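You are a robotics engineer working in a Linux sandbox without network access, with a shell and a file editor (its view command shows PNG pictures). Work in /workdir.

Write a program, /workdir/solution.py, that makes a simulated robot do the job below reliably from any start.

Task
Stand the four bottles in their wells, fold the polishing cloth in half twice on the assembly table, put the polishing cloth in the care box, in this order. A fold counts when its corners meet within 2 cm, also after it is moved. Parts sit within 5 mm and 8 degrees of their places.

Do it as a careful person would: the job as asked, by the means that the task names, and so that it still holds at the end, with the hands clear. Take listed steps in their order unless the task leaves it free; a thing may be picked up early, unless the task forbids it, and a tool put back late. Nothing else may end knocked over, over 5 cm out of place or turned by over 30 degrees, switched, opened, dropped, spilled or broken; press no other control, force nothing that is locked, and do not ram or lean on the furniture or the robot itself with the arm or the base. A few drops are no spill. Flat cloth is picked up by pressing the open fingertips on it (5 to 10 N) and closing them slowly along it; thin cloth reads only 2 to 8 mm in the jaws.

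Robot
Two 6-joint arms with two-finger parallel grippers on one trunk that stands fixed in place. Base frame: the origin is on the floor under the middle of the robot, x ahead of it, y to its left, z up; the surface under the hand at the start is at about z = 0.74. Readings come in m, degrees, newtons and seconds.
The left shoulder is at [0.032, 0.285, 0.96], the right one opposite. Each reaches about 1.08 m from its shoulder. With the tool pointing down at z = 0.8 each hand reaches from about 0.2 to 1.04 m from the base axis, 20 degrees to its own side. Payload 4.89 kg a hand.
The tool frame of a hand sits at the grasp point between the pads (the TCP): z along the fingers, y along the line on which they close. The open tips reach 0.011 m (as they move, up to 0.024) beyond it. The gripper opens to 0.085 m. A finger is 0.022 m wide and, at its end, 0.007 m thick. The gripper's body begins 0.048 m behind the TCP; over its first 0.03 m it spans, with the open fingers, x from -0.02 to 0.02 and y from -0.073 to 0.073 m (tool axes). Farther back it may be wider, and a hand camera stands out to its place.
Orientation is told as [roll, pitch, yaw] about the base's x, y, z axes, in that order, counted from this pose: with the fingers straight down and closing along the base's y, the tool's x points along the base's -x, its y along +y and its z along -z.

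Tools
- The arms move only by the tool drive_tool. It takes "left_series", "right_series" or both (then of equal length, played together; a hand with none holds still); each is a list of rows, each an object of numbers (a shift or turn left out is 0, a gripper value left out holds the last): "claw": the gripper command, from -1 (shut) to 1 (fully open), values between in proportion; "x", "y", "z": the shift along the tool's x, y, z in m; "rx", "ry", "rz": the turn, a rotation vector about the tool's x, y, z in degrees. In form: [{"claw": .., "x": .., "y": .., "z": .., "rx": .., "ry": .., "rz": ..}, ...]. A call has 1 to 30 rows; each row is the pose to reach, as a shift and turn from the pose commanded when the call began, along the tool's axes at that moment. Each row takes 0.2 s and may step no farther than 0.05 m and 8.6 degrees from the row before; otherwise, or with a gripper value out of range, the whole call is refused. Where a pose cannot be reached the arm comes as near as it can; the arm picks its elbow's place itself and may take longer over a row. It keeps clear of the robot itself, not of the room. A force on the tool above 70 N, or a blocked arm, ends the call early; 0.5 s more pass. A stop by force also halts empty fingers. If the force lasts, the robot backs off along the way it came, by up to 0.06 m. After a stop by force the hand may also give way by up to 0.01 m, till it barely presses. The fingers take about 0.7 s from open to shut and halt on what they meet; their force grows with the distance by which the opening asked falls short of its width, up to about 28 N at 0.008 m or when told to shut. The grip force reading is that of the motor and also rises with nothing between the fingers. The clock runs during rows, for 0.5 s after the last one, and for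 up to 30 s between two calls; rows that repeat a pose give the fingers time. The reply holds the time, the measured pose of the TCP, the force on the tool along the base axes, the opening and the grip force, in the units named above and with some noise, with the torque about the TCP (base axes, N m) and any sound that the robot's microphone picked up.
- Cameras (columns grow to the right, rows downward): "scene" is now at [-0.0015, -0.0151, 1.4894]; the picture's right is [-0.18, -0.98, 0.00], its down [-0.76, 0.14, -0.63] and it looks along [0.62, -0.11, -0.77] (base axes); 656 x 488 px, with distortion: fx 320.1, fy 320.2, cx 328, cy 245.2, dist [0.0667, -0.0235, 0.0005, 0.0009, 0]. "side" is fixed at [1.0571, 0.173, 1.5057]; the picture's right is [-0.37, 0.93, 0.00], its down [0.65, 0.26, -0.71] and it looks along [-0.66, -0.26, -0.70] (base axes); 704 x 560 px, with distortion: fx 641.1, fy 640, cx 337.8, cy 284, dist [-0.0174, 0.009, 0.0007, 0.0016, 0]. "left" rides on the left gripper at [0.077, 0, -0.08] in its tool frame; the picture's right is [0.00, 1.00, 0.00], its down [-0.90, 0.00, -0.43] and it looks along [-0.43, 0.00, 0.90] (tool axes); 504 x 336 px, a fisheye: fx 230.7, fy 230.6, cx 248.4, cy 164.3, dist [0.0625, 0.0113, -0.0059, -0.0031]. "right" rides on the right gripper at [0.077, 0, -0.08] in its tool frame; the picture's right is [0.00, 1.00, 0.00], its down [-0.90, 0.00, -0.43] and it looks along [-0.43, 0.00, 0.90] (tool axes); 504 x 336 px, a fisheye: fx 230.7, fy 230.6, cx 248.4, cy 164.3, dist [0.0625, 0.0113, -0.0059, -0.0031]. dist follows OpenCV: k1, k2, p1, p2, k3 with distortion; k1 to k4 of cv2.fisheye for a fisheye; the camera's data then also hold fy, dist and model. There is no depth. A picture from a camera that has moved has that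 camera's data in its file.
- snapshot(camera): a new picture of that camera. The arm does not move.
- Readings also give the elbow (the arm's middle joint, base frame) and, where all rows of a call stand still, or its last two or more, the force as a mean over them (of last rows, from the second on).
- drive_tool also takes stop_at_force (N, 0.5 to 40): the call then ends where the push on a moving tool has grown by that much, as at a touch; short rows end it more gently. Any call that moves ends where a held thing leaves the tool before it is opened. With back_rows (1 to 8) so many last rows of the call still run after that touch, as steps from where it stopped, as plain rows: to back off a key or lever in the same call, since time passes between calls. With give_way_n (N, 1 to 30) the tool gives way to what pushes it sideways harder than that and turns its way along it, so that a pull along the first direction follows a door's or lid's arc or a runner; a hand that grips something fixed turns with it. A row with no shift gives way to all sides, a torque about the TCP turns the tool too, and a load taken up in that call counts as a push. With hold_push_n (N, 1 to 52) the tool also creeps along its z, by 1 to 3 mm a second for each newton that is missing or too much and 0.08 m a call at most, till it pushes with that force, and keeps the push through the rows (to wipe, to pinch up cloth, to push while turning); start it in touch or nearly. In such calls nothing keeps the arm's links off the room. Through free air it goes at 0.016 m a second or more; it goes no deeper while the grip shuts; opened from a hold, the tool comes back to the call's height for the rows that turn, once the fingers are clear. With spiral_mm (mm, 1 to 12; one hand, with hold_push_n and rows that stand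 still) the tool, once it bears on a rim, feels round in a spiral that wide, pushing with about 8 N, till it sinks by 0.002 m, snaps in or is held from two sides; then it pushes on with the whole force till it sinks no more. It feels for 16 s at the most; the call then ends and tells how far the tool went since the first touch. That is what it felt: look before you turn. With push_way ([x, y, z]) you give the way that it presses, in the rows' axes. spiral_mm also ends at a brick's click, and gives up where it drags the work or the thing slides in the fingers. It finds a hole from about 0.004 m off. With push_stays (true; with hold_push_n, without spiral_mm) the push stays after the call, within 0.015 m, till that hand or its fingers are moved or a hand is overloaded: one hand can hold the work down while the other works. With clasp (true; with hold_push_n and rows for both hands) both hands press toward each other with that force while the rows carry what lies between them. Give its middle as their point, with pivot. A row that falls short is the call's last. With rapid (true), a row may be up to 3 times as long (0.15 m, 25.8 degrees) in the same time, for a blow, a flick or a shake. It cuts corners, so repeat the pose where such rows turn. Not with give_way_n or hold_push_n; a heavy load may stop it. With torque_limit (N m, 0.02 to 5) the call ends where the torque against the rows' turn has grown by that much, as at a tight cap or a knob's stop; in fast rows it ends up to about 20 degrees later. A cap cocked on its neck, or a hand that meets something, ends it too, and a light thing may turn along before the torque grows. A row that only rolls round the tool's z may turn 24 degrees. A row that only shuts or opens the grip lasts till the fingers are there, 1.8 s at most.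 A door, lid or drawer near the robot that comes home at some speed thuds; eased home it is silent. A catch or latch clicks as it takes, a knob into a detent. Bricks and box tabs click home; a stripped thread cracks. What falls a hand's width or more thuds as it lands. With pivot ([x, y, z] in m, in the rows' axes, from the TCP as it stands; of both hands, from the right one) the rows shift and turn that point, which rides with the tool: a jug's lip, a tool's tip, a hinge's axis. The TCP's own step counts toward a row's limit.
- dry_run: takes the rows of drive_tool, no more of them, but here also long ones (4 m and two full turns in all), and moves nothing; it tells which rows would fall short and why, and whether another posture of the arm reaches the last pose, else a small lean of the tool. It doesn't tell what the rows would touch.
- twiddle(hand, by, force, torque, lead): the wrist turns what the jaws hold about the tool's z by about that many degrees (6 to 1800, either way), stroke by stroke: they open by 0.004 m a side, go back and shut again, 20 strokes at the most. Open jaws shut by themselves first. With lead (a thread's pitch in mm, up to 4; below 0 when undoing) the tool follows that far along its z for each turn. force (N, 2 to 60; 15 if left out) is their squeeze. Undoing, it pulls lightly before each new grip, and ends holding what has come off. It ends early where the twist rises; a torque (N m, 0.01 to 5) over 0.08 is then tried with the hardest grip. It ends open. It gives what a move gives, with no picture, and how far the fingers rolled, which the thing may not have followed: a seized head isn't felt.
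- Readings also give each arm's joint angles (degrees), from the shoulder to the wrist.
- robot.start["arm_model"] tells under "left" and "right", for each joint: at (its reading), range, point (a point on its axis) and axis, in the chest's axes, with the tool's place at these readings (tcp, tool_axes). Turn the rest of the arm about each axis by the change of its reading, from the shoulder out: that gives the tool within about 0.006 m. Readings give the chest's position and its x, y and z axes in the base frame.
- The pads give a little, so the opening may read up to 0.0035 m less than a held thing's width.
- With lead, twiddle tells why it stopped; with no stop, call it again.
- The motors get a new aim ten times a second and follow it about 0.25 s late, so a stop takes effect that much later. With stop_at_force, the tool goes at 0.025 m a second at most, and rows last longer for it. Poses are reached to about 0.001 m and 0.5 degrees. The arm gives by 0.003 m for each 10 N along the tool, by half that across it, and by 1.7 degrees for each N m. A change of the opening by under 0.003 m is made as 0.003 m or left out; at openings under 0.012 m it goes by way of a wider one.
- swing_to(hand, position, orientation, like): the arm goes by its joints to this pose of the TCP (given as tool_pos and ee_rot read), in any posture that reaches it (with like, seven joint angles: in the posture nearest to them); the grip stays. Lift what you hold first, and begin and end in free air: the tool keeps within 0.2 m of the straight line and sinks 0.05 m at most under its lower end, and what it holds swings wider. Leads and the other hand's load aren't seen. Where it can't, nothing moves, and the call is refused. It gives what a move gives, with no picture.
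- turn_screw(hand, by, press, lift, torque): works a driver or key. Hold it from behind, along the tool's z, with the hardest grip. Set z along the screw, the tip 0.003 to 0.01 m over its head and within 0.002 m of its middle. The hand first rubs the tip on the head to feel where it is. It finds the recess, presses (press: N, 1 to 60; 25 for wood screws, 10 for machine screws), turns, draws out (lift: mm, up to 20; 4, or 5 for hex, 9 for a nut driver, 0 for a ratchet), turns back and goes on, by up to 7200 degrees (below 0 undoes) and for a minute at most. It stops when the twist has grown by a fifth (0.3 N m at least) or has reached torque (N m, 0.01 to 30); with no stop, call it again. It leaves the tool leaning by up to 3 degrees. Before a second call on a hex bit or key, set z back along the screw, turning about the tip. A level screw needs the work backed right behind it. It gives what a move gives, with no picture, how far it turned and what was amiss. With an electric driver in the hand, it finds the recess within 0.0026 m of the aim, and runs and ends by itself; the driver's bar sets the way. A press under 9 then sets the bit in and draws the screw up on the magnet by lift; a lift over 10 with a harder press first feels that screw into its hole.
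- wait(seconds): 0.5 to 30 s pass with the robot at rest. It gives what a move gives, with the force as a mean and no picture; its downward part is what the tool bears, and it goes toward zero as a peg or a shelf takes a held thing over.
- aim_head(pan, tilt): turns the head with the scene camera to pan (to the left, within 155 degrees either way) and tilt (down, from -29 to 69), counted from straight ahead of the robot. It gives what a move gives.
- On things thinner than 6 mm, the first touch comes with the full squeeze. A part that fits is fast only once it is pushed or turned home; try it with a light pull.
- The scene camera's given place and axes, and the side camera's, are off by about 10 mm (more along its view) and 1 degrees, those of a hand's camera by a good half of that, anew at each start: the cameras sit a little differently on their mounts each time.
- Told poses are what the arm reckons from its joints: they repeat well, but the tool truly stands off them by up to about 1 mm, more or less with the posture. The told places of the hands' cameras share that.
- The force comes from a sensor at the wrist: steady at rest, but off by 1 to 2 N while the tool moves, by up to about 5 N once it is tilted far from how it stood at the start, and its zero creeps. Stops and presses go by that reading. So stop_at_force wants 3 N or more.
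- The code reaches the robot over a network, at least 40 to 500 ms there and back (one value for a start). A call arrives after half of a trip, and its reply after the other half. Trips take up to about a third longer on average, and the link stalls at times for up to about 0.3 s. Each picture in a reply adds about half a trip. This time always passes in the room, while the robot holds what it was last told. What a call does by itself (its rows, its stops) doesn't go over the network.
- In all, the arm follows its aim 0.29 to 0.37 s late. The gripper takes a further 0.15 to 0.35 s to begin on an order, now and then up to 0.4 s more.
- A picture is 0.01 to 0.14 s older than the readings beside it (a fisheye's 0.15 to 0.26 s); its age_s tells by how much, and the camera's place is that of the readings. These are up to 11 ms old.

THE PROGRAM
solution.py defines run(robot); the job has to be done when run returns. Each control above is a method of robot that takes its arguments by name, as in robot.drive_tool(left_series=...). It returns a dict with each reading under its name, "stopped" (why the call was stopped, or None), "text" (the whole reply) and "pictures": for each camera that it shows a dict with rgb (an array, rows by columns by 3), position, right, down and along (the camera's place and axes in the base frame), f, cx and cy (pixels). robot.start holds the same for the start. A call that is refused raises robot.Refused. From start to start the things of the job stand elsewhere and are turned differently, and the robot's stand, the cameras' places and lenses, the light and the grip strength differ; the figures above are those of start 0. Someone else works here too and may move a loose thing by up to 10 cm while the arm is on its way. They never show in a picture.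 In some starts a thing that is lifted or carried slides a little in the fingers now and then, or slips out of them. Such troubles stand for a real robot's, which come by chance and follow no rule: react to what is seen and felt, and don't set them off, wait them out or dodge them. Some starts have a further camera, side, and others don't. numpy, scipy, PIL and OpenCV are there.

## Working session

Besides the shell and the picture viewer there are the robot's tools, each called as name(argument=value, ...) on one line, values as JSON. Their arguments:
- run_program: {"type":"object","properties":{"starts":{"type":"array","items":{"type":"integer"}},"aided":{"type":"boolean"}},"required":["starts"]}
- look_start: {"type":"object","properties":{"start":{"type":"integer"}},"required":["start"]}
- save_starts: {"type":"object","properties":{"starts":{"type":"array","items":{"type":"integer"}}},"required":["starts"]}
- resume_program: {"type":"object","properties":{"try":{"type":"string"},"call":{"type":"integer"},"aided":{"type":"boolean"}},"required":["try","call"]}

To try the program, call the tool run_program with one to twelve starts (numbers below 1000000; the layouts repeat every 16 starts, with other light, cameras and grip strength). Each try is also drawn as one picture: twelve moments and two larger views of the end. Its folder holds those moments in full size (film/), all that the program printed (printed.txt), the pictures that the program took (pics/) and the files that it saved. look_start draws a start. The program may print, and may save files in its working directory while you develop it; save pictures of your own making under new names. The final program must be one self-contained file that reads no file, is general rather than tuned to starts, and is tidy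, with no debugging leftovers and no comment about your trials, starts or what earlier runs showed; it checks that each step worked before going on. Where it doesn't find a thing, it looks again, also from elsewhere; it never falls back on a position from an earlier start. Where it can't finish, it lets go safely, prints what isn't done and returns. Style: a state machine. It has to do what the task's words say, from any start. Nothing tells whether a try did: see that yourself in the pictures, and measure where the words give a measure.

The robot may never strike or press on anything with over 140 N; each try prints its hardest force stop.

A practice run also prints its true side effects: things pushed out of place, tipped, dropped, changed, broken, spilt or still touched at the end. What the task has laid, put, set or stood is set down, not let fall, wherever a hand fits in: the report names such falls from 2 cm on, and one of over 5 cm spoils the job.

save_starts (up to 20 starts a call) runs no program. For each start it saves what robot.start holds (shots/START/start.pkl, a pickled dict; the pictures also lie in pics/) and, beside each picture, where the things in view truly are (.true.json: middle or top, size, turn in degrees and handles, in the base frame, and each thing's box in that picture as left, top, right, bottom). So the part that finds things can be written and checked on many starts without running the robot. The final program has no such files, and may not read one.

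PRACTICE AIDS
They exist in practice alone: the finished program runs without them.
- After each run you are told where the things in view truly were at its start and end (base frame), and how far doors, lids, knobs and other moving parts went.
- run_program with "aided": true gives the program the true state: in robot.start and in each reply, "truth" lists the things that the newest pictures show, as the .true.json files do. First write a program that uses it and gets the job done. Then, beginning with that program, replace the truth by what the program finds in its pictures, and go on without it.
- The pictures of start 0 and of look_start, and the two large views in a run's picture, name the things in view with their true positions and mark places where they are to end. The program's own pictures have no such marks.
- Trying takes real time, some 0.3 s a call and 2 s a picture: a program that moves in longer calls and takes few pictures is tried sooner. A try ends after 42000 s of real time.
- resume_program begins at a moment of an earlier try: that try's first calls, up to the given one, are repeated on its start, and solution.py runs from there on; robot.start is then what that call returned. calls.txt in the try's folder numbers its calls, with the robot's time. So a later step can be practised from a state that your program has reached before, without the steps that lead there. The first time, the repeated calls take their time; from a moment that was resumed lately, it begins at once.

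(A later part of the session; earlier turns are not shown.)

View /workdir/view/m.png

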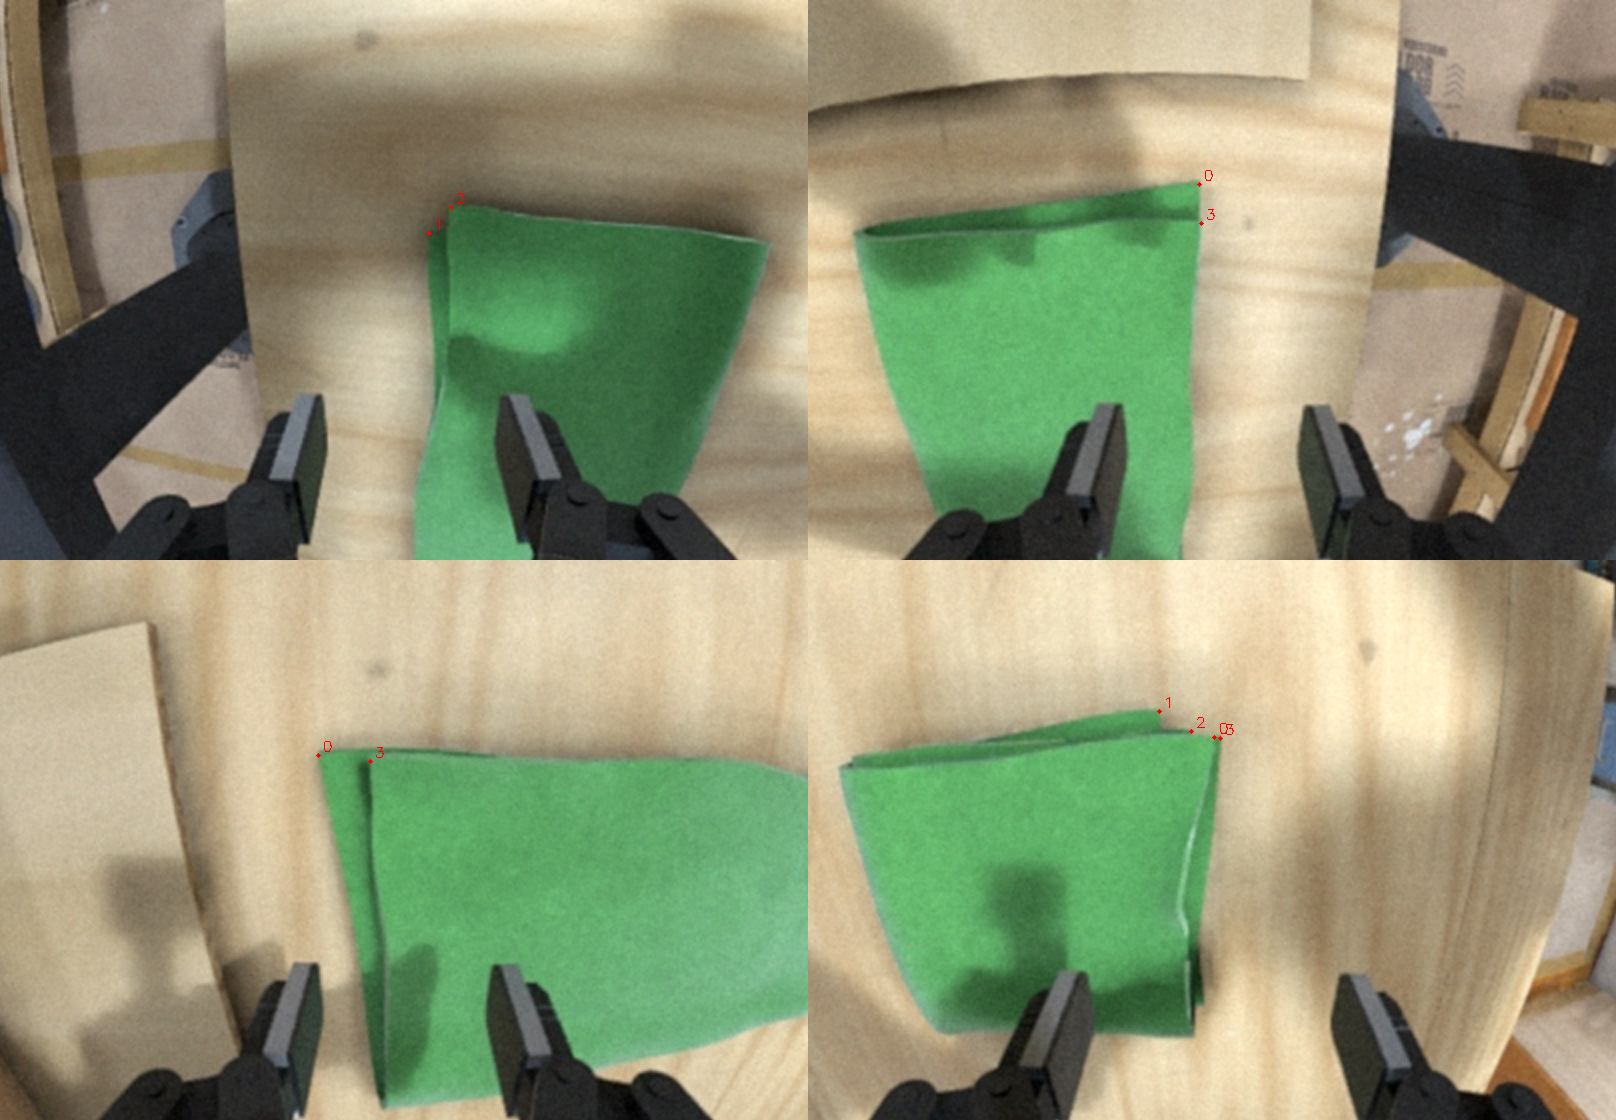

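```bash
cd /workdir && wc -l src/*.py dev/*.py && cat dev/build.sh && cat src/10_geometry.py src/20_gripper.py src/30_shot.py
```

```text
   156 src/10_geometry.py
   117 src/20_gripper.py
    71 src/30_shot.py
   353 src/40_bottles.py
   186 src/50_box.py
   101 src/55_cloth.py
   164 src/60_motion.py
   177 src/70_plan.py
    85 src/75_clothplan.py
   279 src/80_job.py
   225 src/85_clothjob.py
    29 src/99_run.py
    90 dev/base.py
    41 dev/data.py
    32 dev/e1.py
    16 dev/e10.py
   189 dev/e3.py
    17 dev/exp1.py
    21 dev/exp10.py
    32 dev/exp11.py
    17 dev/exp12.py
    11 dev/exp2.py
    20 dev/exp3.py
     8 dev/exp4.py
    18 dev/exp5.py
    28 dev/exp6.py
    18 dev/exp7.py
    19 dev/exp8.py
    23 dev/exp9.py
    67 dev/fingerba.py
    16 dev/harness.py
    65 dev/hooks.py
    14 dev/mont.py
     2 dev/nobottles.py
    10 dev/p.py
  2030 dev/sol_015.py
     2 dev/st0.py
    15 dev/t_bottles.py
    10 dev/t_cloth0.py
     7 dev/t_cloth1.py
    18 dev/t_cloth2.py
    11 dev/t_cloth3.py
    11 dev/t_held.py
    12 dev/t_ob.py
    19 dev/t_plan.py
    21 dev/t_room.py
    14 dev/vw.py
    47 dev/wellba.py
  4934 total
#!/bin/bash
# usage: build.sh [extra files appended]
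cd /workdir; for f in src/*.py; do cat $f; echo; echo; done | python3 -c "import sys; sys.stdout.write(sys.stdin.read().rstrip()+'\n')" > solution.py
for f in "$@"; do cat $f >> solution.py; done
python3 -B -c "import solution"; wc -l solution.py
import functools
import math

import cv2
import numpy as np
from scipy import ndimage
from scipy.optimize import least_squares
from scipy.spatial.transform import Rotation

TABLE = 0.74
UP = np.array([0.0, 0.0, 1.0])
TOOL_DOWN = np.diag([-1.0, 1.0, -1.0])
OPEN = 0.085


# ---------------------------------------------------------------- geometry

def unit(v):
    v = np.asarray(v, float)
    return v / max(np.linalg.norm(v), 1e-12)


def at(xy, z):
    return np.array([xy[0], xy[1], z], float)


def heading(degrees):
    return np.array([math.cos(math.radians(degrees)), math.sin(math.radians(degrees)), 0.0])


def bearing(v):
    return math.degrees(math.atan2(v[1], v[0]))


def wrap(degrees):
    return (degrees + 180.0) % 360.0 - 180.0


def turn(axis, degrees):
    return Rotation.from_rotvec(unit(axis) * math.radians(degrees)).as_matrix()


def turn_onto(a, b):
    """The least turn that takes the direction a to the direction b."""
    return turn(np.cross(a, b) + 1e-12, angle(a, b))


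def angle(a, b):
    return math.degrees(math.acos(np.clip(unit(a) @ unit(b), -1.0, 1.0)))


def angle_between_frames(a, b):
    return math.degrees(Rotation.from_matrix(a.T @ b).magnitude())


def rpy(roll=0.0, pitch=0.0, yaw=0.0):
    return Rotation.from_euler("xyz", [roll, pitch, yaw], degrees=True).as_matrix() @ TOOL_DOWN


def to_rpy(frame):
    return Rotation.from_matrix(frame @ TOOL_DOWN).as_euler("xyz", degrees=True)


def frame_about(z):
    """Right-handed axes, as columns, whose third one is z."""
    z = unit(z)
    x = unit(np.cross([0.0, 1.0, 0.0] if abs(z[1]) < 0.8 else [1.0, 0.0, 0.0], z))
    return np.column_stack([x, np.cross(z, x), z])


def tip_reach(width):
    """How far the fingertips reach beyond the TCP at this opening."""
    return math.sqrt(0.057 ** 2 - (width / 2 - 0.006) ** 2) - 0.033


def sample(image, uv, outside=0.0):
    uv = np.asarray(uv, np.float32)
    flat = uv.reshape(-1, 2)
    rows = -(-len(flat) // 1024)
    grid = np.zeros((rows * 1024, 2), np.float32)
    grid[:len(flat)] = flat
    out = cv2.remap(image, grid.reshape(rows, 1024, 2), None, cv2.INTER_LINEAR,
                    borderValue=(outside,) * 4)
    return out.reshape((rows * 1024,) + image.shape[2:])[:len(flat)].reshape(uv.shape[:-1] + image.shape[2:])


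class Lens:
    """A placed camera: where points fall in its picture, and the rays of its pixels."""

    def __init__(self, picture, fix=None):
        u, _, vt = np.linalg.svd(np.column_stack([picture["right"], picture["down"], picture["along"]]))
        self.told_axes, self.told_place = u @ vt, np.array(picture["position"], float)
        self.focal = np.array([picture["f"], picture.get("fy", picture["f"])])
        self.centre = np.array([picture["cx"], picture["cy"]])
        self.dist = np.array(picture.get("dist", np.zeros(5)), float)
        self.fisheye = picture.get("model") == "fisheye"
        self.size = picture["rgb"].shape[1::-1]
        self.correct(np.zeros(6) if fix is None else fix)

    def correct(self, fix):
        """Apply a mount error: a shift (m) and a turn (rad) in the camera's own axes."""
        self.place = self.told_place + self.told_axes @ fix[:3]
        self.axes = self.told_axes @ Rotation.from_rotvec(fix[3:]).as_matrix()

    def _bend(self, theta):
        k, t2 = self.dist, theta * theta
        return theta * (1 + t2 * (k[0] + t2 * (k[1] + t2 * (k[2] + t2 * k[3]))))

    def project(self, points):
        c = (np.asarray(points, float) - self.place) @ self.axes
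        off = np.maximum(np.hypot(c[..., 0], c[..., 1]), 1e-9)
        theta = np.arctan2(off, c[..., 2])
        limit = 1.35 if self.fisheye else 1.05
        if self.fisheye:
            radius = self._bend(np.minimum(theta, limit))
        else:
            r, k = np.tan(np.minimum(theta, limit)), self.dist
            radius = r * (1 + r * r * (k[0] + r * r * (k[1] + r * r * k[4])))
        radius = np.where(theta > limit, radius + 10 * (theta - limit) + 1, radius)
        return c[..., :2] * (radius / off)[..., None] * self.focal + self.centre

    def rays(self, uv):
        xy = (np.asarray(uv, float) - self.centre) / self.focal
        radius = np.maximum(np.hypot(xy[..., 0], xy[..., 1]), 1e-9)
        grid = np.linspace(0, 1.35 if self.fisheye else 1.05, 400)
        if self.fisheye:
            table = self._bend(grid)
        else:
            r, k = np.tan(grid), self.dist
            table = np.maximum.accumulate(r * (1 + r * r * (k[0] + r * r * (k[1] + r * r * k[4]))))
        theta = np.interp(radius, table, grid)
        c = np.concatenate([xy * (np.sin(theta) / radius)[..., None], np.cos(theta)[..., None]], -1)
        return c @ self.axes.T

    def on_level(self, uv, z):
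        d = self.rays(uv)
        return self.place + d * ((z - self.place[2]) / np.minimum(d[..., 2], -0.02))[..., None]


class Grid:
    """A level map: rows run along the base's x, columns along its y."""

    def __init__(self, centre, half, cell):
        half = np.broadcast_to(half, 2)
        self.origin, self.cell = np.asarray(centre[:2], float) - half, cell
        self.shape = tuple(int(round(2 * h / cell)) + 1 for h in half)

    def points(self, z):
        i, j = np.indices(self.shape)
        return np.stack([self.origin[0] + i * self.cell, self.origin[1] + j * self.cell, np.full(self.shape, z)], -1)

    def xy(self, uv):
        return self.origin + np.asarray(uv, float)[..., ::-1] * self.cell

    def uv(self, xy):
        return ((np.asarray(xy, float)[..., :2] - self.origin) / self.cell)[..., ::-1]
# ---------------------------------------------------------------- the gripper and its camera

# Edges of one half of the open gripper's outline as its own camera sees it (tool frame, mm).
OUTLINE = np.array([
    [[10.6, 48.0, 9.3], [10.6, 43.5, 9.0]], [[9.0, 42.35, 10.7], [-9.0, 42.4, 10.4]],
    [[-10.3, 42.6, 7.0], [-10.25, 42.6, -22.0]], [[12.9, 70.1, -68.4], [12.7, 73.3, -43.8]],
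    [[7.85, 65.1, -32.5], [8.1, 60.0, -30.85]], [[11.15, 13.8, -48.25], [11.15, 7.8, -48.25]],
    [[11.1, 6.2, -48.65], [11.0, 0.8, -50.05]]]) / 1000
CAMERA_AT = np.array([0.0768, 0.0, -0.0806])
CAMERA_AXES = np.array([[0.0, -0.9025, -0.4307], [1.0, 0.0, 0.0], [0.0, -0.4307, 0.9025]])
MIRROR = np.array([1.0, -1.0, 1.0])


def in_tool_frame(picture):
    """The same picture, with its camera placed in the tool's own frame."""
    return dict(picture, position=CAMERA_AT, right=CAMERA_AXES[:, 0], down=CAMERA_AXES[:, 1],
                along=CAMERA_AXES[:, 2])


def calibrate_mount(picture):
    """The mount error of a hand camera, from the outline of its open fingers; None if that isn't seen."""
    lens = Lens(in_tool_frame(picture))
    red = picture["rgb"][..., 0].astype(np.float32)
    share = np.linspace(0, 1, 10)[None, :, None]
    half = (OUTLINE[:, :1] * (1 - share) + OUTLINE[:, 1:] * share).reshape(-1, 3)
    along = np.repeat(OUTLINE[:, 1] - OUTLINE[:, 0], 10, axis=0)
    points, along = np.vstack([half, half * MIRROR]), np.vstack([along, -along * MIRROR])

    def outward():
        uv = lens.project(points)
        t = lens.project(points + 0.01 * along) - uv
        return uv, t[:, ::-1] * [-1, 1] / np.linalg.norm(t, axis=1)[:, None]

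    uv, normal = outward()
    steps = np.arange(-0.018, 0.0181, 0.001)
    shifts = np.stack(np.meshgrid(steps, steps, steps[::2]), -1).reshape(-1, 3)
    moved = lens.project(points[None] - (shifts @ lens.axes.T)[:, None])
    soft = cv2.GaussianBlur(red, (0, 0), 1.5)
    contrast = sample(soft, moved + 3 * normal, np.nan) - sample(soft, moved - 3 * normal, np.nan)
    fix = np.r_[shifts[np.nan_to_num(np.clip(contrast, -40, 60)).sum(1).argmax()], 0, 0, 0]
    spread = np.array([0.009] * 3 + [0.018] * 3)
    for span in (5, 3, 2):
        lens.correct(fix)
        uv, normal = outward()
        offset, strength = find_edges(red, uv, normal, span)
        good = strength > 2
        edge = uv + offset[:, None] * normal

        def misfit(x):
            lens.correct(x)
            return np.r_[((lens.project(points) - edge) * normal).sum(1)[good], x / spread]

        fit = least_squares(misfit, fix, loss="soft_l1", f_scale=0.4, x_scale=0.001)
        fix = fit.x
    return fix if good.sum() > 55 and np.median(np.abs(fit.fun)) < 0.35 else None


def find_edges(image, uv, normal, span):
    """Where, within span pixels along each normal, the image rises most steeply, and how steeply."""
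    offsets = np.arange(-span - 1, span + 1.01, 0.25)
    profile = sample(image, uv[:, None] + offsets[None, :, None] * normal[:, None], np.nan)
    slope = ndimage.gaussian_filter1d(profile, 3, order=1, mode="nearest")
    whole = np.isfinite(slope).all(1)
    slope = np.nan_to_num(slope)
    best, rows = slope.argmax(1), np.arange(len(uv))
    inner = np.clip(best, 2, len(offsets) - 3)
    a, b, c = slope[rows, inner - 1], slope[rows, inner], slope[rows, inner + 1]
    fine = np.clip(0.5 * (a - c) / np.minimum(a - 2 * b + c, -1e-9), -1, 1)
    return offsets[inner] + 0.25 * fine, np.where(whole & (best == inner), b, 0.0)


def block(x, y, z, step=1.0):
    """Points on the faces of a box that spans the ranges x, y and z."""
    lines = [np.linspace(a, b, max(2, int(math.ceil(abs(b - a) / step)) + 1)) for a, b in (x, y, z)]
    grid = np.stack(np.meshgrid(*lines, indexing="ij"), -1)
    face = np.ones(grid.shape[:3], bool)
    face[1:-1, 1:-1, 1:-1] = False
    return grid[face]


def drum(radius, z, step=1.0, count=16):
    """Points on a cylinder about the z axis."""
    ring = radius * np.array([heading(a) for a in np.arange(count) * 360 / count])
    levels = np.linspace(z[0], z[1], max(2, int(math.ceil(abs(z[1] - z[0]) / step)) + 1))
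    return np.vstack([ring + level * UP for level in levels])


def finger_parts(width, step=1.0):
    """The convex parts of both fingers at this opening, as points in the tool frame."""
    h, e = width / 2, tip_reach(width)
    knuckle = block((-0.0195, 0.0195), (h + 0.001, h + 0.013), (e - 0.052, e - 0.039), step)
    outer = block((-0.0135, 0.0135), (h + 0.019, h + 0.032), (e - 0.057, e - 0.043), step)
    hinge = block((-0.0195, 0.0195), (0.007, 0.019), (-0.09, -0.08), step)
    elbow = block((-0.0135, 0.0135), (0.055, 0.069), (-0.098, -0.086), step)
    pad = block((-0.011, 0.011), (h, h + 0.0072), (e - 0.0375, e), step)
    back = np.vstack([block((-0.007, 0.007), (h, h + 0.011), (e - 0.012, e - 0.007), step),
                      block((-0.008, 0.008), (h, h + 0.016), (e - 0.045, e - 0.036), step)])
    parts = [pad, back, np.vstack([knuckle, outer])]
    for a, b in ((knuckle, hinge), (outer, elbow)):
        parts.append(np.vstack([a, b, (a + b.mean(0) - a.mean(0)) * 0.5 + a * 0.5]))
    return parts + [part * MIRROR for part in parts]


def palm_parts(step=1.0):
    return [block((-0.013, 0.013), (-0.015, 0.015), (-0.06, -0.048), step),
            block((-0.02, 0.02), (-0.03, 0.03), (-0.08, -0.056), step),
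            block((-0.032, 0.032), (-0.032, 0.032), (-0.1, -0.078), step)]


def gripper_mask(picture, fix, width):
    """The pixels of a hand camera's picture that its own gripper may cover."""
    lens = Lens(in_tool_frame(picture), fix)
    mask = np.zeros(picture["rgb"].shape[:2], np.uint8)
    for part in finger_parts(width) + palm_parts():
        uv = np.clip(lens.project(part), -500, 1500)
        cv2.fillConvexPoly(mask, cv2.convexHull(np.round(uv).astype(np.int32)), 1)
    return cv2.dilate(mask, np.ones((5, 5), np.uint8)) > 0
# ---------------------------------------------------------------- pictures and colours

def ramp(value, low, high):
    return np.clip((value - low) / (high - low), 0.0, 1.0)


def chroma(rgb):
    """Red and blue against green, as logarithms, and the brightness."""
    soft = cv2.GaussianBlur(rgb.astype(np.float32), (0, 0), 0.7) + 4
    return np.log(soft[..., 0] / soft[..., 1]), np.log(soft[..., 2] / soft[..., 1]), soft[..., 1]


def wood_tint(picture):
    """The commonest colour of the bright middle of a picture that looks down on the table."""
    red, blue, light = chroma(picture["rgb"])
    rows, cols = light.shape
    middle = (slice(rows // 5, rows), slice(cols // 8, -cols // 8))
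    bright = light[middle] > np.percentile(light[middle], 55)
    values = np.stack([red[middle][bright], blue[middle][bright]], -1)
    tint = np.median(values, 0)
    for _ in range(5):
        tint = values[np.linalg.norm(values - tint, axis=1) < 0.06].mean(0)
    return tint


class Shot:
    """A hand camera's picture, sorted by colour; colours count from that of the table's wood."""

    def __init__(self, picture, fix, tint, width):
        self.lens = Lens(picture, fix)
        self.rgb = picture["rgb"].astype(np.float32)
        red, blue, light = chroma(picture["rgb"])
        self.red, self.blue = red - np.float32(tint[0]), blue - np.float32(tint[1])
        rows, cols = np.indices(light.shape)
        off_axis = np.hypot(cols - self.lens.centre[0], rows - self.lens.centre[1]) / self.lens.focal[0]
        self.known = (~gripper_mask(picture, fix, width) & (off_axis < 1.12)).astype(np.float32)
        woody = (np.hypot(self.red - 0.03, self.blue + 0.02) < 0.1) & (self.known > 0)
        self.light = light / np.float32(np.percentile(light[woody], 88) if woody.sum() > 2000 else 160.0)
        self._maps = {}

    def colour(self, name):
        """How much each pixel looks like the named material, from 0 to 1."""
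        if name not in self._maps:
            r, b, light = self.red, self.blue, self.light
            neutral = ramp(b, 0.07, 0.19) * ramp(r, -0.5, -0.36) * ramp(r + b, 0.3, 0.2)
            self._maps[name] = {
                "white": lambda: neutral * ramp(light, 0.38, 0.56),
                "grey": lambda: neutral * ramp(light, 0.28, 0.44) * ramp(light, 1.45, 1.25),
                "black": lambda: ramp(b, 0.04, 0.16) * ramp(r, -0.5, -0.36) * ramp(r + b, 0.42, 0.28)
                * ramp(light, 0.62, 0.42),
                "teal": lambda: ramp(r, -0.26, -0.46) * ramp(b, 0.04, 0.16),
                "orange": lambda: ramp(r - b, 0.25, 0.45) * ramp(r, 0.04, 0.12),
                "green": lambda: ramp(r, -0.14, -0.38) * ramp(b, 0.12, 0.02),
                "slate": lambda: ramp(b, 0.12, 0.26) * ramp(r, -0.46, -0.34) * ramp(r, 0.0, -0.08)
                * ramp(light, 0.8, 0.6),
                "card": lambda: ramp(r - b, 0.06, 0.13) * ramp(r - b, 0.42, 0.3),
                "brown": lambda: ramp(np.abs(r - b - 0.06), 0.26, 0.2) * ramp(np.abs(r + b - 0.03), 0.17, 0.12),
                "wood": lambda: ramp(np.abs(r - b), 0.16, 0.11) * ramp(b, 0.12, 0.07)
                * ramp(np.abs(cv2.GaussianBlur(r + b, (0, 0), 2) + 0.02), 0.085, 0.055),
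            }[name]().astype(np.float32)
        return self._maps[name]


def level_map(shots, name, grid, z, bottles=()):
    """The named colour on a level plane, averaged over the shots, and where any of them sees that plane."""
    points, value, seen = grid.points(z), 0.0, 0.0
    for shot in shots:
        known = shot.known * ~silhouette_mask(shot.lens, bottles)
        layers = sample(np.dstack([shot.colour(name) * known, known]), shot.lens.project(points))
        value, seen = value + layers[..., 0], seen + layers[..., 1]
    return (value / np.maximum(seen, 1e-3)).astype(np.float32), seen > 0.5
```

```bash
cd /workdir && cat src/55_cloth.py src/75_clothplan.py
```

```text
# ---------------------------------------------------------------- seeing the cloth

CLOTH = 0.32


class Tip:
    """A pointed place of the cloth's outline, the way it points, and how much it looks like a corner."""

    def __init__(self, point, out, sharpness):
        self.point, self.out, self.sharpness = point, out, sharpness


class Outline:
    """The cloth's outline on a level plane: a ring of points, anticlockwise, one for each millimetre."""

    def __init__(self, shots, z, centre, half, bottles=()):
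        grid = Grid(centre, half, 0.001 if half < 0.2 else 0.0015)
        points = grid.points(z)
        green = np.full(grid.shape, np.inf, np.float32)
        for shot in shots:
            known = shot.known * ~silhouette_mask(shot.lens, bottles)
            layers = sample(np.dstack([shot.colour("green"), known]), shot.lens.project(points))
            green = np.where(layers[..., 1] > 0.9, np.minimum(green, layers[..., 0]), green)
        seen = np.isfinite(green)
        mask = cv2.morphologyEx((seen & (green > 0.5)).astype(np.uint8), cv2.MORPH_OPEN, np.ones((2, 2), np.uint8))
        mask = ndimage.binary_fill_holes(largest_part(mask > 0))
        self.area = mask.sum() * grid.cell ** 2
        if self.area < 0.002:
            raise Trouble("the cloth is not seen")
        ring = grid.xy(max(cv2.findContours(mask.astype(np.uint8), cv2.RETR_EXTERNAL, cv2.CHAIN_APPROX_NONE)[0],
                           key=len)[:, 0])
        ring = ndimage.gaussian_filter1d(ring, 1.0, axis=0, mode="wrap")
        ring = ring if cv2.contourArea(ring.astype(np.float32), oriented=True) > 0 else ring[::-1]
        ring = np.vstack([ring, ring[:1]])
        run = np.r_[0, np.cumsum(np.linalg.norm(np.diff(ring, axis=0), axis=1))]
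        marks = np.arange(0, run[-1], 0.001)
        self.ring = np.column_stack([np.interp(marks, run, ring[:, 0]), np.interp(marks, run, ring[:, 1]), 0 * marks])
        clear = ndimage.binary_erosion(seen, iterations=3).astype(np.float32)
        self.seen = sample(clear, grid.uv(self.ring)) > 0.9
        self.middle = at(grid.xy(np.argwhere(mask).mean(0)[::-1]), 0.0)

    def _stretch(self, index, first, last):
        return np.arange(index + first, index + last + 1) % len(self.ring)

    def tips(self):
        """The pointed places, the most corner-like first."""
        ring, sharpness, out = self.ring, 0.0, 0.0
        for reach in (10, 30):
            a, b = ring - np.roll(ring, reach, 0), np.roll(ring, -reach, 0) - ring
            bend = np.degrees(np.arctan2(np.cross(a, b)[:, 2], (a * b).sum(1)))
            sharpness, out = sharpness + np.minimum(bend, 100 + 0.1 * bend) / 180, a - b
        seen = ndimage.minimum_filter1d(self.seen, 25, mode="wrap")
        peaks = np.flatnonzero((sharpness == ndimage.maximum_filter1d(sharpness, 41, mode="wrap")) & seen)
        return [Tip(ring[i], unit(out[i]), sharpness[i]) for i in peaks[np.argsort(-sharpness[peaks])]
                if sharpness[i] > 0.5]

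    def corner(self, near, out, reach):
        """The corner that points this way near a place, and by how much it is blunt; None if it isn't seen."""
        close = np.flatnonzero(np.linalg.norm(self.ring - near, axis=1) < reach + 0.01)
        if not len(close):
            return None, np.inf
        index = close[np.argmax(self.ring[close] @ out)]
        tip = self.ring[index]
        if np.linalg.norm(tip - near) > reach or not self.seen[self._stretch(index, -15, 15)].all():
            return None, np.inf
        lines = []
        for side in (self._stretch(index, -45, -8), self._stretch(index, 8, 45)):
            points = self.ring[side[self.seen[side]], :2]
            normal = np.linalg.svd(points - points.mean(0))[2][1]
            lines.append([*normal, normal @ points.mean(0)])
        lines = np.array(lines)
        if abs(np.linalg.det(lines[:, :2])) < 0.85:
            return tip, 0.02
        meet = at(np.linalg.solve(lines[:, :2], lines[:, 2]), 0.0)
        return meet, np.linalg.norm(meet - tip)

    def edge(self, near, out):
        """Where the edge that faces this way passes by a place; None if it isn't seen there."""
        offset = self.ring - near
        close = (np.abs(offset @ np.cross(UP, out)) < 0.011) & (np.abs(offset @ out) < 0.025) & self.seen
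        return near + out * np.percentile(offset[close] @ out, 70) if close.sum() > 8 else None

    def oblong(self, ahead):
        """The corners (near right, far right, far left, near left) if the outline is an oblong; else None."""
        rect = cv2.boxPoints(cv2.minAreaRect(self.ring[:, :2].astype(np.float32)))
        sides = [unit(at(side, 0.0)) for side in rect - np.roll(rect, 1, 0)]
        ahead = max(sides, key=lambda side: side @ ahead)
        left, corners = np.cross(UP, ahead), []
        for out in (-ahead - left, ahead - left, ahead + left, left - ahead):
            corner, blunt = self.corner(at(rect[np.argmax(rect @ out[:2])], 0.0), unit(out), 0.04)
            if blunt > 0.016:
                return None
            corners.append(corner)
        corners = np.array(corners)
        filled = self.area / cv2.contourArea(corners[:, :2].astype(np.float32))
        return corners if abs(filled - 1) < 0.08 else None


def sides_of(corners):
    """The lengths of the right, far, left and near side."""
    return np.linalg.norm(np.roll(corners, -1, 0) - corners, axis=1)
# ---------------------------------------------------------------- planning with the cloth

AHEAD, LEFTWARD = heading(0), heading(90)
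SIDES = {LEFT: LEFTWARD, RIGHT: -LEFTWARD}
TIP_OPENING = 0.046
# The hands' way as they draw the hanging cloth out: ahead of its later middle, and up.
LAYING = [(-0.235, 1.05), (-0.18, 0.975), (-0.07, 0.875), (0.06, 0.79), (0.115, 0.772)]
# The cloth's depth and width after no, one and two folds.
SHAPES = [(0.314, 0.318), (0.158, 0.32), (0.165, 0.158)]


class Pinch:
    """How an edge of so many layers is pinched, and where it is let go when it has been laid over."""

    def __init__(self, width, lean, inset, thickness, beyond, height):
        self.width, self.lean, self.inset, self.thickness = width, lean, inset, thickness
        self.beyond, self.height = beyond, height


PINCHES = [Pinch(width=0.036, lean=6, inset=0.047, thickness=(0.0015, 0.009), beyond=0.033, height=0.040),
           Pinch(width=0.048, lean=8, inset=0.075, thickness=(0.005, 0.016), beyond=0.036, height=0.048),
           Pinch(width=0.048, lean=13, inset=0.065, thickness=(0.011, 0.028), beyond=0.031, height=0.043)]


def folds_of(corners):
    """The number of folds that fits an oblong of this size; None if none does."""
    for folds, shape in enumerate(SHAPES):
        if corners is not None and np.abs(sides_of(corners) - 2 * list(shape)).max() < 0.024:
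            return folds
    return None


def down_frame(camera):
    """The fingers straight down, with the camera on this side."""
    x = unit(camera * [1, 1, 0])
    return np.column_stack([x, np.cross(x, UP), -UP])


def edge_pose(point, out, camera, pinch):
    """The pose that sets one fingertip on the table just outside an edge, and the other on the cloth."""
    along = np.cross(UP, out)
    cos, sin, reach = *heading(pinch.lean)[:2], tip_reach(pinch.width)
    position = at(point + out * (0.005 - pinch.width / 2 * cos + reach * sin),
                  TABLE + reach * cos + (pinch.width / 2 + 0.007) * sin - 0.004)
    return position, turn(along, pinch.lean) @ down_frame(along * np.sign(along @ camera))


def tip_pose(room, arm, tip, outward):
    """The pose in which the arm pinches a tip and can then turn it outward; None if there is none."""
    spot = tip.point - 0.018 * tip.out
    floor = room.support(spot + finger_points(TIP_OPENING)[:, [1]] * np.cross(UP, tip.out))
    position = at(spot, np.nan_to_num(floor, nan=TABLE).max() + tip_reach(TIP_OPENING) - 0.001)
    for swing in (0, 10, -10, 20, -20, 30, -30):
        frame = down_frame(turn(UP, swing) @ tip.out)
        twist = arm.roll(position, frame) - arm.roll(position, down_frame(outward))
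        if arm.reaches(position, frame) and arm.reaches(position + 0.1 * UP, frame, 0.004) and abs(twist) < 150 \
                and clearance(room, arm, (position + 0.006 * UP, frame), TIP_OPENING, cloth=False) > 0.002:
            return position, frame
    return None


def choose_tips(room, outline):
    """A tip for each hand: the two that are most likely to be the ends of one edge of the cloth."""
    tips, best = outline.tips()[:7], (2.2, None)
    for a in tips:
        for b in tips:
            span = np.linalg.norm(a.point - b.point)
            side = unit(a.point - b.point)
            merit = min(a.sharpness, 1.05) + min(b.sharpness, 1.05) + 3 * span + 0.1 * side[1] + 0.02 * (a.point + b.point)[0]
            if 0.15 < span < CLOTH + 0.012 and side[1] > -0.1 and merit > best[0]:
                poses = {LEFT: tip_pose(room, LEFT, a, LEFTWARD), RIGHT: tip_pose(room, RIGHT, b, -LEFTWARD)}
                if None not in poses.values() and np.linalg.norm(poses[LEFT][0] - poses[RIGHT][0]) > 0.15:
                    best = merit, {LEFT: a, RIGHT: b}
    return best[1]


def folding_place(room):
    """The middle of a bare part of the table where the open cloth lies well within both arms' reach."""
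    points = room.grid.points(TABLE)
    bare = room.table & (room.clutter == 0) & (room.board.off_board(points) > 0.012) & (room.box.outside(points) > 0.06)
    roomy = ndimage.minimum_filter(bare, int((CLOTH + 0.07) / room.grid.cell), mode="constant")
    if not roomy.any():
        raise Trouble("no room on the table to spread the cloth")
    spots = points[roomy]
    return spots[np.argmin(np.linalg.norm(spots - [0.6, 0.04, TABLE], axis=1))] * [1, 1, 0]
```

```bash
cd /workdir && cat src/85_clothjob.py src/99_run.py
```

```text
class ClothStates(BottleStates):

    def find_cloth(self):
        """Look over the whole table for the cloth."""
        rig, room = self.rig, self.room
        for looks in FIRST_LOOKS:
            self.glide(looks, OPEN)
            shots = [rig.shot(arm) for arm in looks]
            room.map_table(shots)
            room.map_cloth(shots)
            if room.cloth_middle() is not None:
                self.cloth_at = room.cloth_middle()
                return self.inspect_cloth
        raise Trouble("the cloth is not seen")

    def look_at_cloth(self):
        """Both hands look down on the cloth, each from its own side."""
        rig, room = self.rig, self.room
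        for _ in range(3):
            self.glide({arm: within_reach(arm, at(self.cloth_at + 0.1 * side, 0.99), down_frame(side))
                        for arm, side in SIDES.items()}, OPEN)
            outline = Outline([rig.shot(arm) for arm in SIDES], TABLE + 0.004, self.cloth_at, 0.36, room.others(None))
            aimed, self.cloth_at = self.cloth_at, outline.middle
            if np.linalg.norm(outline.middle - aimed) < 0.04:
                break
        return outline

    def inspect_cloth(self):
        """Judge from the cloth's outline what is to be done with it next."""
        room = self.room
        self.outline = self.look_at_cloth()
        self.corners = self.outline.oblong(AHEAD)
        folds = folds_of(self.corners)
        on_table = (room.support(self.outline.ring) == TABLE).mean() > 0.97
        if on_table and folds in (0, self.folds) and self.fold_is_true(folds):
            self.folds = folds
            return (self.first_fold, self.second_fold, self.check_box)[folds]
        self.folds, self.lower = 0, []
        return self.spread_cloth

    def fold_is_true(self, folds):
        """Whether, by the outline, the corners just laid over meet those that were seen beneath them."""
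        lower, self.lower, errors = self.lower, [], [0.0]
        for corner, toward in lower:
            offsets = self.corners - corner
            near = np.argmin(np.linalg.norm(offsets, axis=1))
            spine = max((offsets[near - 1], offsets[(near + 1) % 4]), key=lambda offset: offset @ toward)
            errors.append(np.linalg.norm(offsets[near]))
            errors.append(2 * (spine @ toward - SHAPES[folds][folds - 1]) if folds else 0.0)
        self.errors = errors
        return max(errors) < 0.03

    def pinch(self, poses, newtons):
        """Press the open fingertips down at these poses and close them. Gives what each hand then holds."""
        rig = self.rig
        idle = {arm: rig.force(arm)[2] for arm in poses}
        rig.go({arm: [(position + 0.016 * UP, frame)] for arm, (position, frame) in poses.items()})
        rig.move({arm: [pose] for arm, pose in poses.items()}, step=0.008)
        for _ in range(4):
            excess = {arm: rig.force(arm)[2] - idle[arm] - newtons for arm in poses}
            if max(map(abs, excess.values())) < 2.5:
                break
            rig.move({arm: [rig.shifted(arm, np.clip(excess[arm] / 2500, -0.002, 0.008) * UP)] for arm in poses})
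        self.pinching = list(poses)
        rig.grip({arm: 0.0 for arm in poses}, lift=0.0012)
        return {arm: rig.width(arm) for arm in poses}

    def carry(self, ways, **options):
        """Move hands that hold the cloth, and check that they still do."""
        self.rig.go(ways, **options)
        if min(self.rig.width(arm) for arm in ways) < 0.0012:
            raise Trouble("the cloth has left the fingers")

    def release(self, opening, rise=0.0):
        rig, arms = self.rig, self.pinching
        rig.grip({arm: opening for arm in arms}, lift=rise)
        self.pinching = []
        rig.go({arm: [rig.shifted(arm, 0.09 * UP)] for arm in arms})

    def pinch_tips(self, tips, outward):
        """Look at each tip from close by, then pinch it. False if the cloth no longer lies as it did."""
        rig, room = self.rig, self.room
        poses = {arm: tip_pose(room, arm, tip, outward[arm]) for arm, tip in tips.items()}
        self.glide({arm: (position + 0.075 * UP, frame) for arm, (position, frame) in poses.items()}, TIP_OPENING)
        for arm, tip in tips.items():
            floor = poses[arm][0][2] - tip_reach(TIP_OPENING)
            near = [t for t in Outline([rig.shot(arm)], floor + 0.007, tip.point, 0.15, room.others(None)).tips()
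                    if np.linalg.norm(t.point - tip.point) < 0.025 and angle(t.out, tip.out) < 40]
            poses[arm] = tip_pose(room, arm, near[0], outward[arm]) if near else None
            if poses[arm] is None:
                return False
        if min(self.pinch(poses, 4.0).values()) < 0.0012:
            raise Trouble("a tip of the cloth was missed")
        return True

    def spread_cloth(self):
        """Take two neighbouring corners, let the cloth hang from them, and draw it out flat on the table."""
        rig = self.rig
        tips = choose_tips(self.room, self.outline)
        if tips is None:
            return self.drag_cloth
        if not self.pinch_tips(tips, SIDES):
            return self.inspect_cloth
        place = folding_place(self.room)
        span = np.linalg.norm(rig.told[LEFT][0] - rig.told[RIGHT][0])
        start, rise = (rig.told[LEFT][0] + rig.told[RIGHT][0]) / 2, 0.1 * UP
        hang, swing = at(place - 0.24 * AHEAD, 1.09), wrap(90 - bearing(rig.told[LEFT][0] - rig.told[RIGHT][0]))
        ways = {}
        for arm, side in SIDES.items():
            position, frame = rig.told[arm]
            twist = wrap(bearing(side) - bearing(frame[:, 0]))
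            ways[arm] = [(position + rise, frame)] + [
                (start + rise + (hang - start - rise) * [s, s, math.sqrt(s)] + turn(UP, s * swing) @ (position - start) * 0.98,
                 turn(UP, s * twist) @ frame) for s in (0.25, 0.5, 0.75, 1.0)]
        self.carry(ways)
        taut = rig.move({arm: [(hang + (CLOTH / 2 - 0.005) * side, down_frame(side))] for arm, side in SIDES.items()},
                        step=0.005, stop_at_force=3)
        span = np.linalg.norm(rig.told[LEFT][0] - rig.told[RIGHT][0])
        self.span = span, taut
        self.carry({arm: [(at(place + x * AHEAD + span / 2 * side, z), down_frame(side)) for x, z in LAYING]
                    for arm, side in SIDES.items()})
        self.release(0.04, rise=0.004)
        self.cloth_at = place
        return self.inspect_cloth

    def drag_cloth(self):
        raise Trouble("drag")

    def pinch_edge(self, ends, out):
        """Pinch the edge that faces out, each arm near the corner given to it, with its camera toward that corner.

        Gives each arm's distance from its corner, or None if the cloth no longer lies as it did."""
        rig, pinch = self.rig, PINCHES[self.folds]
        self.glide({arm: (position + 0.045 * UP, frame) for arm, (corner, side) in ends.items()
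                    for position, frame in [edge_pose(corner - pinch.inset * side, out, side, pinch)]}, pinch.width)
        poses = {}
        for arm, (corner, side) in ends.items():
            outline = Outline([rig.shot(arm)], TABLE + 0.004 + 0.003 * self.folds, corner, 0.15)
            corner, blunt = outline.corner(corner, unit(out + side), 0.018)
            point = outline.edge(corner - pinch.inset * side, out) if blunt < 0.018 else None
            if point is None:
                return False
            poses[arm] = edge_pose(point, out, side, pinch)
        for width in self.pinch(poses, 7.0).values():
            if not pinch.thickness[0] < width < pinch.thickness[1]:
                raise Trouble("the fingers have not all the layers of the cloth's edge")
        return True

    def fold(self, hands, toward, aside):
        """Lay the edge that faces toward over the one opposite.

        Each hand has the corner that it carries, the corner that this is to meet, and the side that they are on."""
        rig, pinch = self.rig, PINCHES[self.folds]
        if not self.pinch_edge({arm: (upper, side) for arm, (upper, _, side) in hands.items()}, toward):
            return self.inspect_cloth
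        starts = {arm: rig.told[arm][0] for arm in hands}

        def arc(arm, lower, marks):
            side = hands[arm][2]
            end = lower + pinch.beyond * toward - pinch.inset * side + aside
            return [(at(starts[arm] + share * (end - starts[arm]), TABLE + z), down_frame(side)) for share, z in marks]

        self.carry({arm: arc(arm, hands[arm][1], [(0.06, 0.06), (0.25, 0.113), (0.5, 0.13)]) for arm in hands}, pause=2)
        lowers = {}
        for arm, (_, lower, side) in hands.items():
            outline = Outline([rig.shot(arm)], TABLE + 0.004 + 0.003 * self.folds, lower, 0.13)
            lowers[arm] = outline.corner(lower, unit(side - toward), 0.045)[0]
            if lowers[arm] is None:
                raise Trouble("the lower corner of the cloth is not seen")
        self.carry({arm: arc(arm, lowers[arm], [(0.75, 0.108), (0.93, 0.06), (1.0, pinch.height)]) for arm in hands})
        self.release(pinch.width + 0.023)
        self.folds += 1
        self.lower = [(lower, toward) for lower in lowers.values()]
        self.cloth_at = self.cloth_at - CLOTH / 4 * toward
        return self.inspect_cloth

    def first_fold(self):
        """Both hands bring the far edge onto the near one.

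        The upper layer is set a little to the right, as it will be the inner one of the second fold."""
        near_right, far_right, far_left, near_left = self.corners
        left = unit(far_left + near_left - far_right - near_right)
        return self.fold({LEFT: (far_left, near_left, left), RIGHT: (far_right, near_right, -left)},
                         np.cross(left, UP), -0.007 * left)

    def second_fold(self):
        """The left hand brings the left edge onto the right one."""
        near_right, _, _, near_left = self.corners
        left = unit(near_left - near_right)
        self.glide({RIGHT: PARK[RIGHT]})
        return self.fold({LEFT: (near_left, near_right, np.cross(UP, left))}, left, np.zeros(3))

    def check_box(self):
        """Before the cloth is taken up, see that the box and the bottles are where they were."""
        self.glide({LEFT: PARK[LEFT]})
        return self.stow_cloth if self.bottles_stand(self.look(RIGHT, self.room.box.point(-0.1, 0, 0), 1.1)) else self.survey

    def stow_cloth(self):
        """Pinch the folded cloth's near edge, let it hang, and lay it down on the floor of the box."""
        rig, box, pinch = self.rig, self.room.box, PINCHES[2]
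        near_right, _, _, near_left = self.corners
        right = unit(near_right - near_left)
        ahead = np.cross(UP, right)
        if not self.pinch_edge({RIGHT: (near_right, right)}, -ahead):
            return self.inspect_cloth
        start = rig.told[RIGHT][0]
        self.carry({RIGHT: [(at(start + x * ahead, TABLE + z), down_frame(right))
                            for x, z in ((0.02, 0.09), (0.07, 0.16), (0.07, 0.3))]})
        frame, aside = down_frame(-box.axes[:, 1]), (pinch.inset - CLOTH / 4) * box.axes[:, 1]
        path = [(box.floor + x * box.axes[:, 0] + aside + z * UP, frame) for x, z in (
            (0.056, 0.285), (0.056, 0.164), (0.041, 0.124), (-0.004, 0.079), (-0.044, 0.054), (-0.049, pinch.height))]
        self.carry({RIGHT: path[:2]})
        self.carry({RIGHT: path[2:]}, step=0.025)
        self.release(0.07)
        self.cloth_at = box.floor * [1, 1, 0]
        return self.check_result

    def check_result(self):
        """See that the cloth lies folded within the box, and the bottles still stand in their wells."""
        room = self.room
        shot = self.look(RIGHT, room.box.point(-0.12, 0, 0), 1.08)
        outline = Outline([shot], BOX_FLOOR + 0.015, self.cloth_at, 0.3, room.others(None))
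        self.corners = outline.oblong(room.box.axes[:, 0])
        self.stowed = room.box.outside(outline.ring).max() < 0 and folds_of(self.corners) == 2
        return self.finish
class Job(ClothStates):
    def finish(self):
        self.glide(PARK)
        return None

    def recover(self):
        rig = self.rig
        if self.pinching:
            return None
        if self.held is not None and rig.width(RIGHT) > 0.02:
            rig.move({RIGHT: [rig.shifted(RIGHT, 0.03 * UP)]})
            return self.set_bottle_down
        self.held = None
        rig.move({RIGHT: [(at(rig.told[RIGHT][0], max(0.95, rig.told[RIGHT][0][2])), rig.told[RIGHT][1])]})
        return self.survey


def run(robot):
    job = Job(robot)
    state, troubles = job.calibrate, 0
    for _ in range(60):
        try:
            state = state()
        except Trouble as trouble:
            print("trouble:", trouble)
            troubles += 1
            state = job.recover if troubles < 3 else None
        if state is None:
            break
```

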